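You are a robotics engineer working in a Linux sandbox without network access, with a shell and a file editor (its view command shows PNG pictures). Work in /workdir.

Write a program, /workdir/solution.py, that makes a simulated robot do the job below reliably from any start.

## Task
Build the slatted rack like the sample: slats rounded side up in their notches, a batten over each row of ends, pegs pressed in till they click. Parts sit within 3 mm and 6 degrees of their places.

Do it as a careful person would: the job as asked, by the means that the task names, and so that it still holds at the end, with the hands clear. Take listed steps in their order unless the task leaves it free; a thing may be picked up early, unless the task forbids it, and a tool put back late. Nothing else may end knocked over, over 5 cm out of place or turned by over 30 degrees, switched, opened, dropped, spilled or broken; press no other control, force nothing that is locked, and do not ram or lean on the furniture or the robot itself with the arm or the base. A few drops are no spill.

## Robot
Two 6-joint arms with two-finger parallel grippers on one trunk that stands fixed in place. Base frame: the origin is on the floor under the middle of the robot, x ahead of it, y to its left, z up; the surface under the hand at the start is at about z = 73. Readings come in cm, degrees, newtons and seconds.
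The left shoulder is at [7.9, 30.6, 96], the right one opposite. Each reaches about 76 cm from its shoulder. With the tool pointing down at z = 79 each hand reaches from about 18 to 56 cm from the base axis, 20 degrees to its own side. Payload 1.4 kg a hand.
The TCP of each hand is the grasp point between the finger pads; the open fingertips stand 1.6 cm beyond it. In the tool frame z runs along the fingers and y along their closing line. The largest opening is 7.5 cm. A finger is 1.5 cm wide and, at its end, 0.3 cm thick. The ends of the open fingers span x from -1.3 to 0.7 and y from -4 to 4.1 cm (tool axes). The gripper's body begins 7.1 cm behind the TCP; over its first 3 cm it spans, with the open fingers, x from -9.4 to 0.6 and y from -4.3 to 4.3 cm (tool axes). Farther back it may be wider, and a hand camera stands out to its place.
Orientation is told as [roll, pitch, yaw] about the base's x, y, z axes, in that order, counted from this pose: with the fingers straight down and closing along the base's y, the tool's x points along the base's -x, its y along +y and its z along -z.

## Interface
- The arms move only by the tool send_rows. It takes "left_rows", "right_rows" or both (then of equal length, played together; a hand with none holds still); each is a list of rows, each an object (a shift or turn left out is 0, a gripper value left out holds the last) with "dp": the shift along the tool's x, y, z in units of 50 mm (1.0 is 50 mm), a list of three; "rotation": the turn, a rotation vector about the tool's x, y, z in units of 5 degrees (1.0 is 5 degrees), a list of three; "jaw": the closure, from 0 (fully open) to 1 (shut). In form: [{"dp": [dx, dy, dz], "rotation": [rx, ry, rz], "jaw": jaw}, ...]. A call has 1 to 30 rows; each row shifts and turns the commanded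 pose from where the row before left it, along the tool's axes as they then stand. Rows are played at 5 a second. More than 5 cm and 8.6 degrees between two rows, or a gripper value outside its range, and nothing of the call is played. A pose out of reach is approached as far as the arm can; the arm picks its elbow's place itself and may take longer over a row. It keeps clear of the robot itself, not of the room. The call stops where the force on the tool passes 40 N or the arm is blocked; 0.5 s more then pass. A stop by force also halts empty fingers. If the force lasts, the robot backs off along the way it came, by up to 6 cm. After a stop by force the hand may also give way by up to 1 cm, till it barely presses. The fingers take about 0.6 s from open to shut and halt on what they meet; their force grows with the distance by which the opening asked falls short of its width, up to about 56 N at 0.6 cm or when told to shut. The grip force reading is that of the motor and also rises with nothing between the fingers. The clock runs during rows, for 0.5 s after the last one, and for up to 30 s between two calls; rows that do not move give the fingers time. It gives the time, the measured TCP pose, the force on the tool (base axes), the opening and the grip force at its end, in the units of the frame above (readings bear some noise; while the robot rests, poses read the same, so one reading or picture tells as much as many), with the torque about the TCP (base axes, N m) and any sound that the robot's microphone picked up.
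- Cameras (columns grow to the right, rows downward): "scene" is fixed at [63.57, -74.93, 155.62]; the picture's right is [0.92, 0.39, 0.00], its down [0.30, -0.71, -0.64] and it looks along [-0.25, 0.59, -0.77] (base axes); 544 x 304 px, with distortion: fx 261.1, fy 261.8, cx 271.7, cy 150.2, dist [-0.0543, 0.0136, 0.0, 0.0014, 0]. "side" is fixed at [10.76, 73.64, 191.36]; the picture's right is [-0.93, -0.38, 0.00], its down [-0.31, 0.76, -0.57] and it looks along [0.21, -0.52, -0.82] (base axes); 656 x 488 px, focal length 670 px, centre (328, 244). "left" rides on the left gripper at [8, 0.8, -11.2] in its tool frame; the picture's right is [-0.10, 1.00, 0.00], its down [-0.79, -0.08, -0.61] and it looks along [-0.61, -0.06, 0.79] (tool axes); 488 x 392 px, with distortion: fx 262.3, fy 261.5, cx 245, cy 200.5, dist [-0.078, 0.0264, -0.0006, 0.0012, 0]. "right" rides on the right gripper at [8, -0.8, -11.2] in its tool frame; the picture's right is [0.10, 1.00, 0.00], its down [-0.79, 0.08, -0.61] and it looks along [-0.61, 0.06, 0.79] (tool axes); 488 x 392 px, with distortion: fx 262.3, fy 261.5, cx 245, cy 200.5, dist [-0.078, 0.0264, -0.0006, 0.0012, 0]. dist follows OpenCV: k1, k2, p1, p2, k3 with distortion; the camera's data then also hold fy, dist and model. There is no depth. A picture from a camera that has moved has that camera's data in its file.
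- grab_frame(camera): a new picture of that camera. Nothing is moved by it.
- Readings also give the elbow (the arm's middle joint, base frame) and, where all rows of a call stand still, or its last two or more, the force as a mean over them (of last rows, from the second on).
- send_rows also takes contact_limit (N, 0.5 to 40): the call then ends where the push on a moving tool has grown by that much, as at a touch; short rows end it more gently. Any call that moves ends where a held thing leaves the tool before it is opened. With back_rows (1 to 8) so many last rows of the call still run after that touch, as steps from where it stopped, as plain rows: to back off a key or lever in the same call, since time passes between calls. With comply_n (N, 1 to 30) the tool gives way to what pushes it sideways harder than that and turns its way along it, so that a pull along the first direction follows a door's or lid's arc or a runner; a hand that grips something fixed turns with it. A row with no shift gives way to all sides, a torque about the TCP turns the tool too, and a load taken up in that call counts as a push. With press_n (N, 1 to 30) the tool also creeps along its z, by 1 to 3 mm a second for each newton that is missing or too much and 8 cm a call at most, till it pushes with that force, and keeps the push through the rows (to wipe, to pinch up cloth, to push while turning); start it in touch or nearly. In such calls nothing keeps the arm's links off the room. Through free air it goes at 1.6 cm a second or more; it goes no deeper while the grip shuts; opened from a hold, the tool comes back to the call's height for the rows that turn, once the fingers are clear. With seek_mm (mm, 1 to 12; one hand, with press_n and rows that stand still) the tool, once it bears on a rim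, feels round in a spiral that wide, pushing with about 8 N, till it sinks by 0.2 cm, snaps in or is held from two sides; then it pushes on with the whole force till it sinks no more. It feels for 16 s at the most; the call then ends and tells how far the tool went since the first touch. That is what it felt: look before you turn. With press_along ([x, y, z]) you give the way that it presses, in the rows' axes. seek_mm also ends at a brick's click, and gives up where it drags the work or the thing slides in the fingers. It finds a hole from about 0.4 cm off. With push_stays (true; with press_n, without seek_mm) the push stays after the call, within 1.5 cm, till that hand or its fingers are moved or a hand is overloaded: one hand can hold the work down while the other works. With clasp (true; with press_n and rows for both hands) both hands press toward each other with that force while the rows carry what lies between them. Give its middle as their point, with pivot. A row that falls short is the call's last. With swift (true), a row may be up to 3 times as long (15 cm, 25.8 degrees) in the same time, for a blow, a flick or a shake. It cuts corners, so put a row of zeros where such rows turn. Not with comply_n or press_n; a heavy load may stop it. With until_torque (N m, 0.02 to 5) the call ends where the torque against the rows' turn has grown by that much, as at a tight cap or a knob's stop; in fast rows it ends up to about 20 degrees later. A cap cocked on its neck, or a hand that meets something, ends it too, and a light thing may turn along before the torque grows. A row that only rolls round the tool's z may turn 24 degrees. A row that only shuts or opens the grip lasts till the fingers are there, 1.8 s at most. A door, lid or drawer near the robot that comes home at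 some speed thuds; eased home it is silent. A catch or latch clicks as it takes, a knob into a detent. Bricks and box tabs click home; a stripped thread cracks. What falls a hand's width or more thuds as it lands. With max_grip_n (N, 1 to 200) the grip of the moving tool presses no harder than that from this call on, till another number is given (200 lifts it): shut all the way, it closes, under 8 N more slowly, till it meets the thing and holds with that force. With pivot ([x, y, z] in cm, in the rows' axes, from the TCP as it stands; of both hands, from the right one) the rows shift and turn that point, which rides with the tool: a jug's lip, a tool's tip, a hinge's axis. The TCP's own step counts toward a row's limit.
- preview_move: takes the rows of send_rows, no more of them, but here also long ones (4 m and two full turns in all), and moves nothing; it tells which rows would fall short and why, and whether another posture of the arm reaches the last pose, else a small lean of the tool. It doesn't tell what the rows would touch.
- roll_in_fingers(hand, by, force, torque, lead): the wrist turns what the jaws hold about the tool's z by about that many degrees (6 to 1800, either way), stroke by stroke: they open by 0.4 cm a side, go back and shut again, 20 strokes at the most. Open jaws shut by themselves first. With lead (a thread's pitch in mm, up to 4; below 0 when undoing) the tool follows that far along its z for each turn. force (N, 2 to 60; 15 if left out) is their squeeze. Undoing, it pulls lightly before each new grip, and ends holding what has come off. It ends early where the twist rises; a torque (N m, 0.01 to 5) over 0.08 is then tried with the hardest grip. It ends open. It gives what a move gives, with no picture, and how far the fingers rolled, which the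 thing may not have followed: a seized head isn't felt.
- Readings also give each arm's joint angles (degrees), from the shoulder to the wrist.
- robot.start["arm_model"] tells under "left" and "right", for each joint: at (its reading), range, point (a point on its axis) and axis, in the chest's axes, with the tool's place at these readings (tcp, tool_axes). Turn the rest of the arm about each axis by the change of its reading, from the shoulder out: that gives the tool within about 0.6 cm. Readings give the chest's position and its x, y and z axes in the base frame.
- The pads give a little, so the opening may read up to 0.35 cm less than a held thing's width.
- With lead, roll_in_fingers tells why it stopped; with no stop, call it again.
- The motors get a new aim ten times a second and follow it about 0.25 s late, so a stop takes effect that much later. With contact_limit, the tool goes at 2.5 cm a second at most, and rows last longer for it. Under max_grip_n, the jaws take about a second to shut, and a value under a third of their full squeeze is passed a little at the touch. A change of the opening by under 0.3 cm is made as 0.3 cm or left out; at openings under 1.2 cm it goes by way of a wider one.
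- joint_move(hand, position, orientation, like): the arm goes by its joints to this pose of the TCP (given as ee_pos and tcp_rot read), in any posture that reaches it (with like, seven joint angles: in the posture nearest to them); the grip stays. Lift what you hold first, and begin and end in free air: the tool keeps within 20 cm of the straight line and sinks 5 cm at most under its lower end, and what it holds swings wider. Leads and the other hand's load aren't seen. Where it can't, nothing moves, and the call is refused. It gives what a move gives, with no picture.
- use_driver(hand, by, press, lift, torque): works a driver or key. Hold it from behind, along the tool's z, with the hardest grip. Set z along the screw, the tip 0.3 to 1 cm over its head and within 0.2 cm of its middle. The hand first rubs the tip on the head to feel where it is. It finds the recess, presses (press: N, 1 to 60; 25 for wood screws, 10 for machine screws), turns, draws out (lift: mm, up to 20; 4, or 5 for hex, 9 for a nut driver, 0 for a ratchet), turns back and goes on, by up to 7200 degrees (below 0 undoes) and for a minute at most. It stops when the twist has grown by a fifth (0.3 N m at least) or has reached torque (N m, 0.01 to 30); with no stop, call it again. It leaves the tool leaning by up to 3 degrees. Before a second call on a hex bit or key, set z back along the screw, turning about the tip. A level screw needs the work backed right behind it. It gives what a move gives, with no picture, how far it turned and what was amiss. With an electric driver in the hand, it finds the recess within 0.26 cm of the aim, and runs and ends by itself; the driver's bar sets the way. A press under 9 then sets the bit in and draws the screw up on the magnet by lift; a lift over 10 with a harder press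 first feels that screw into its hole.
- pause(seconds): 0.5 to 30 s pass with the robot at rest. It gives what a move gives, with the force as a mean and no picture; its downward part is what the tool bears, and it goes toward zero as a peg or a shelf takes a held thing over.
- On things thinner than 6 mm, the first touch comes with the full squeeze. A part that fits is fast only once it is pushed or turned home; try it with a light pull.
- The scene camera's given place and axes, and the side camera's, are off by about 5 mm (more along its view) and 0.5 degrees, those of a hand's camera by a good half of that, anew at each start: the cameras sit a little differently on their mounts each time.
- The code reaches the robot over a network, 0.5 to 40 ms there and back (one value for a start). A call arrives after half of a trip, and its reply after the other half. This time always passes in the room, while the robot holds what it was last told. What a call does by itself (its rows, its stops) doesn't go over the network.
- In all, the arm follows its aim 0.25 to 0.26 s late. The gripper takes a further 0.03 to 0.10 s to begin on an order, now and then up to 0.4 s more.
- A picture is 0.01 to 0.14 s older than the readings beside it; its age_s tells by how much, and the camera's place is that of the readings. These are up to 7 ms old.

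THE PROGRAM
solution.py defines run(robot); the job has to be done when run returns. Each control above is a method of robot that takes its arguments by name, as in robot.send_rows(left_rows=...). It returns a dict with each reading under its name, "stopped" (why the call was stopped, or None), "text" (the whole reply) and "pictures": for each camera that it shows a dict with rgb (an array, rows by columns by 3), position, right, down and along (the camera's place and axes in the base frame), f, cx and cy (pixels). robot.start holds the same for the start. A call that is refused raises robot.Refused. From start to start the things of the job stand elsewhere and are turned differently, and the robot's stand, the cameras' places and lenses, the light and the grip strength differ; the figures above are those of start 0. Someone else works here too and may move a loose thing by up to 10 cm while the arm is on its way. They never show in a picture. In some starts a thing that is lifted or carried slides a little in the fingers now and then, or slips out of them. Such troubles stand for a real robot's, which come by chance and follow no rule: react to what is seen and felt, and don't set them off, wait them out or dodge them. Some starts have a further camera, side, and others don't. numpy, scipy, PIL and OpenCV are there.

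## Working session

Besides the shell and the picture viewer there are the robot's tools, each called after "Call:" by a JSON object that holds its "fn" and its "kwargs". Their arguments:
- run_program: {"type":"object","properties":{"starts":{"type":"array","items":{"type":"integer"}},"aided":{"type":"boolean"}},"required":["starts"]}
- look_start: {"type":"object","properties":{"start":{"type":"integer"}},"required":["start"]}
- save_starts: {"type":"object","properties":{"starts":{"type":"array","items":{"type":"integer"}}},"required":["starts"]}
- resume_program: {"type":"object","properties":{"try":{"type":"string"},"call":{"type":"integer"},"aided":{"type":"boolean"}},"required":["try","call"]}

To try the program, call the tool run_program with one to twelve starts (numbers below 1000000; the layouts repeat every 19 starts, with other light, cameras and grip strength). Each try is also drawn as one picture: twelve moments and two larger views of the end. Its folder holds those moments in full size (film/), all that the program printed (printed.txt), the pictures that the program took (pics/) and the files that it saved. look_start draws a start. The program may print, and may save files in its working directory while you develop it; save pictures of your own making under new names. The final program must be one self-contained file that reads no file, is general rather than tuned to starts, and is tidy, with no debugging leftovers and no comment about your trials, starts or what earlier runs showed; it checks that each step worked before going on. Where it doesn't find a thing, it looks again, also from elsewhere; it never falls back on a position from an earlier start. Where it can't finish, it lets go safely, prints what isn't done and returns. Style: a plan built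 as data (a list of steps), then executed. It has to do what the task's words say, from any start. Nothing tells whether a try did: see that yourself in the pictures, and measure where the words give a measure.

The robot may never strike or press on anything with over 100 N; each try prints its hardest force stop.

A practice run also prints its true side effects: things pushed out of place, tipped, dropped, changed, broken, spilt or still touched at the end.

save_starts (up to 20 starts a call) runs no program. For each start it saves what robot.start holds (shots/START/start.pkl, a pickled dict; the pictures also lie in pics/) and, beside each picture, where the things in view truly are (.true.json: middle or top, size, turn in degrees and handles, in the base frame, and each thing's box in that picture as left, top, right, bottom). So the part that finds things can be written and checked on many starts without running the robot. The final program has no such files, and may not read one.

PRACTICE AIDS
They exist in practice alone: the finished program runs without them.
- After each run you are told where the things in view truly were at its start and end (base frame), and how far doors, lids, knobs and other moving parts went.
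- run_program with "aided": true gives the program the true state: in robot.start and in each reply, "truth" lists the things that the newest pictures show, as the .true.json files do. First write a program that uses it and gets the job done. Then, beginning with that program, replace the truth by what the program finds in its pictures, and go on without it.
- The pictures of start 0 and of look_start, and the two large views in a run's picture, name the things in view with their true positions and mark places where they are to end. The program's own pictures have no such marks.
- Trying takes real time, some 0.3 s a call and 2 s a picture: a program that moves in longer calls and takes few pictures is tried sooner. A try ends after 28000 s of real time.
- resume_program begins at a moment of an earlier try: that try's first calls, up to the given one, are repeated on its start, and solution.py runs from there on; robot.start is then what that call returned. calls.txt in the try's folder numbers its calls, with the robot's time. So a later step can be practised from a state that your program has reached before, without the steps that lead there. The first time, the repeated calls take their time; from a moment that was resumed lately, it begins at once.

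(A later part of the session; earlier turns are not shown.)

View /workdir/tmp/ends052_0.png

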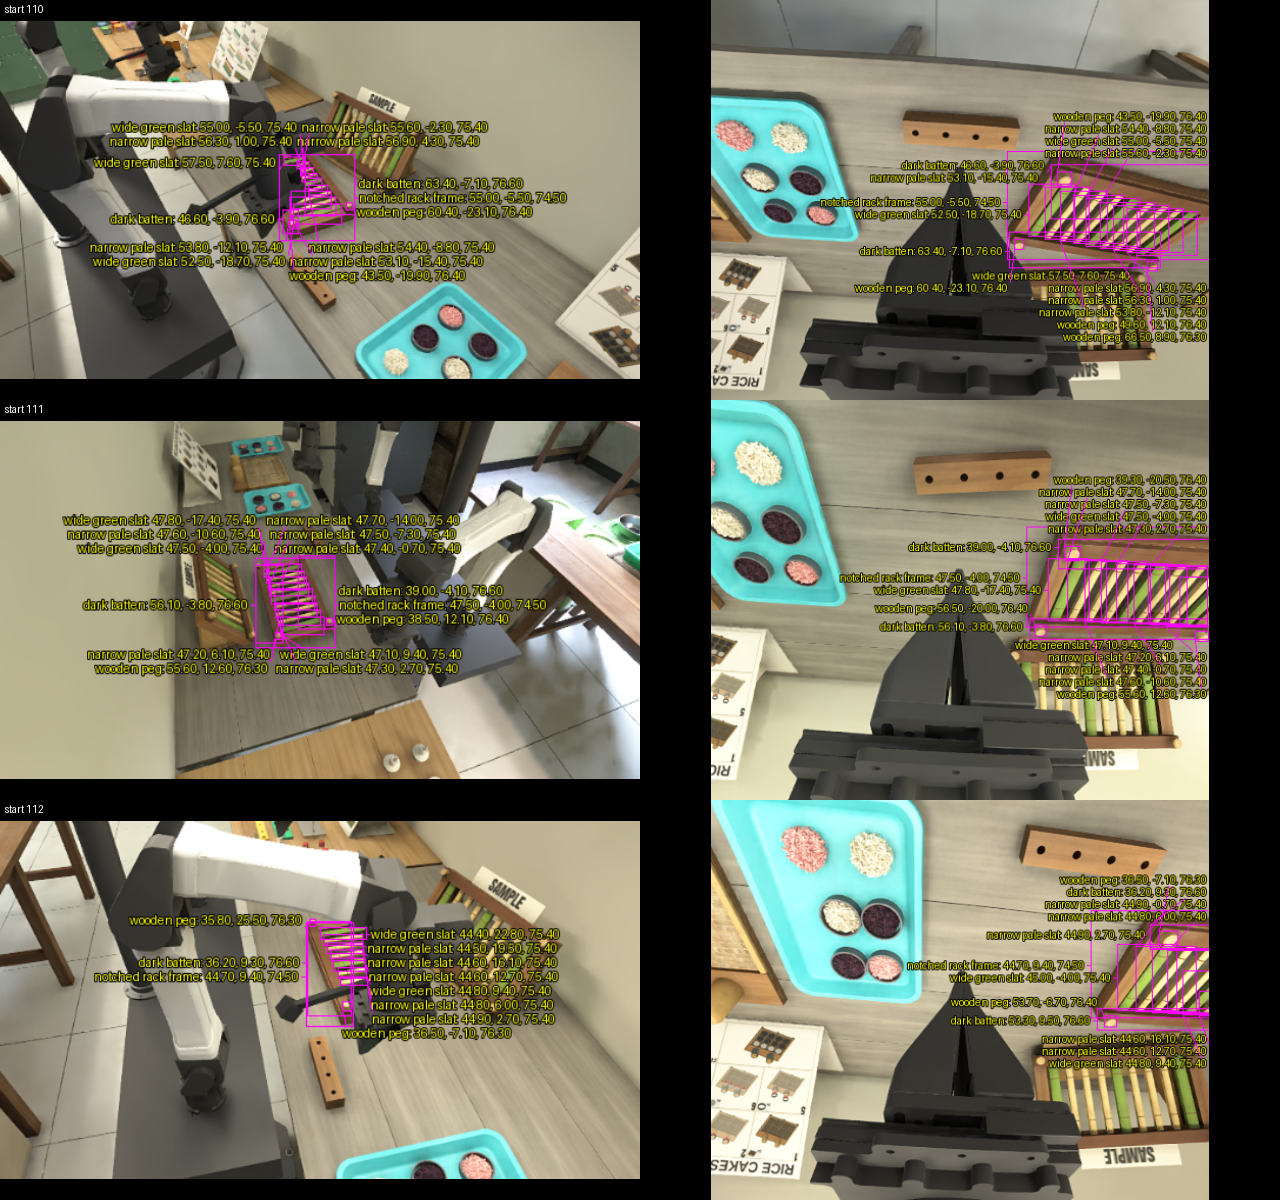

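View /workdir/tmp/ends052_1.png

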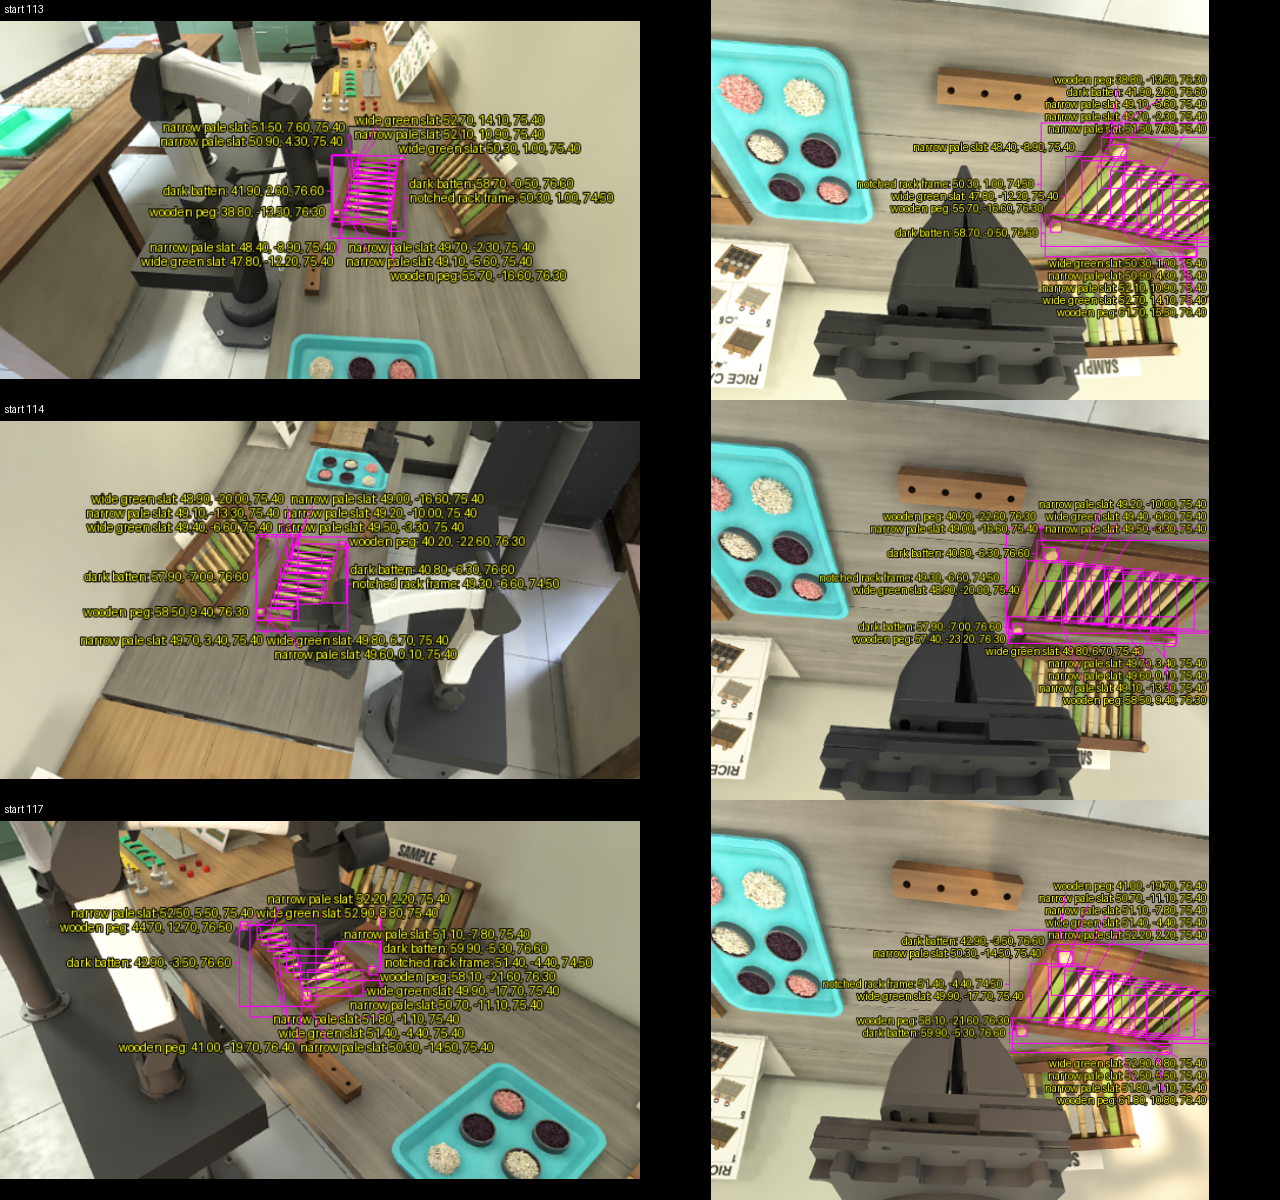

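View /workdir/tmp/ends052_2.png

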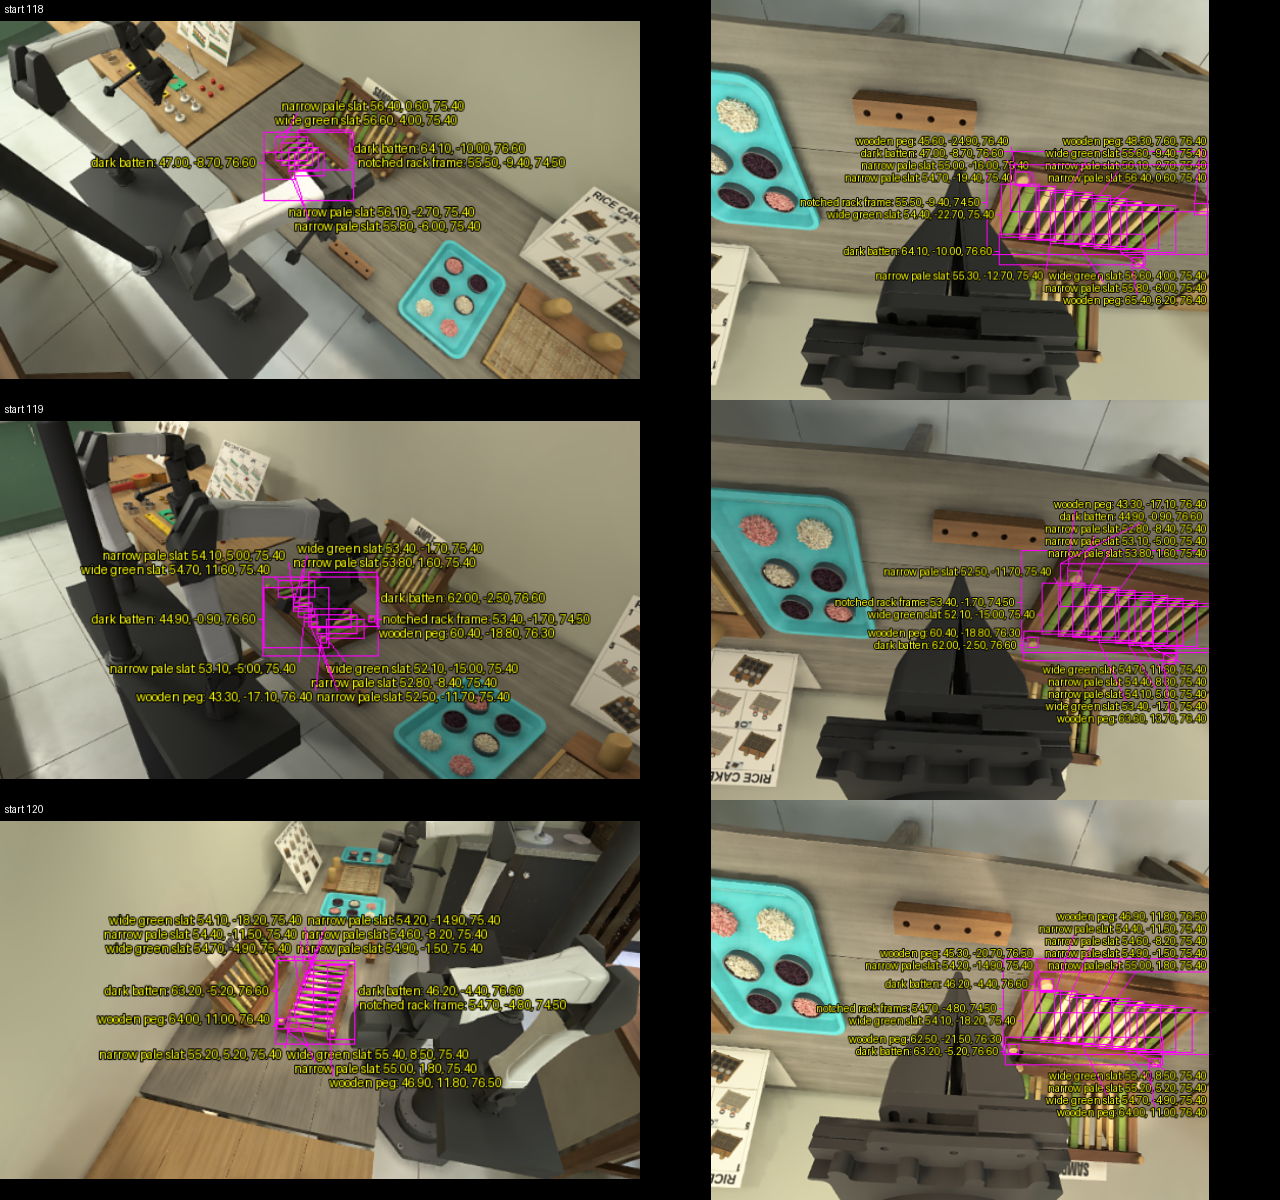

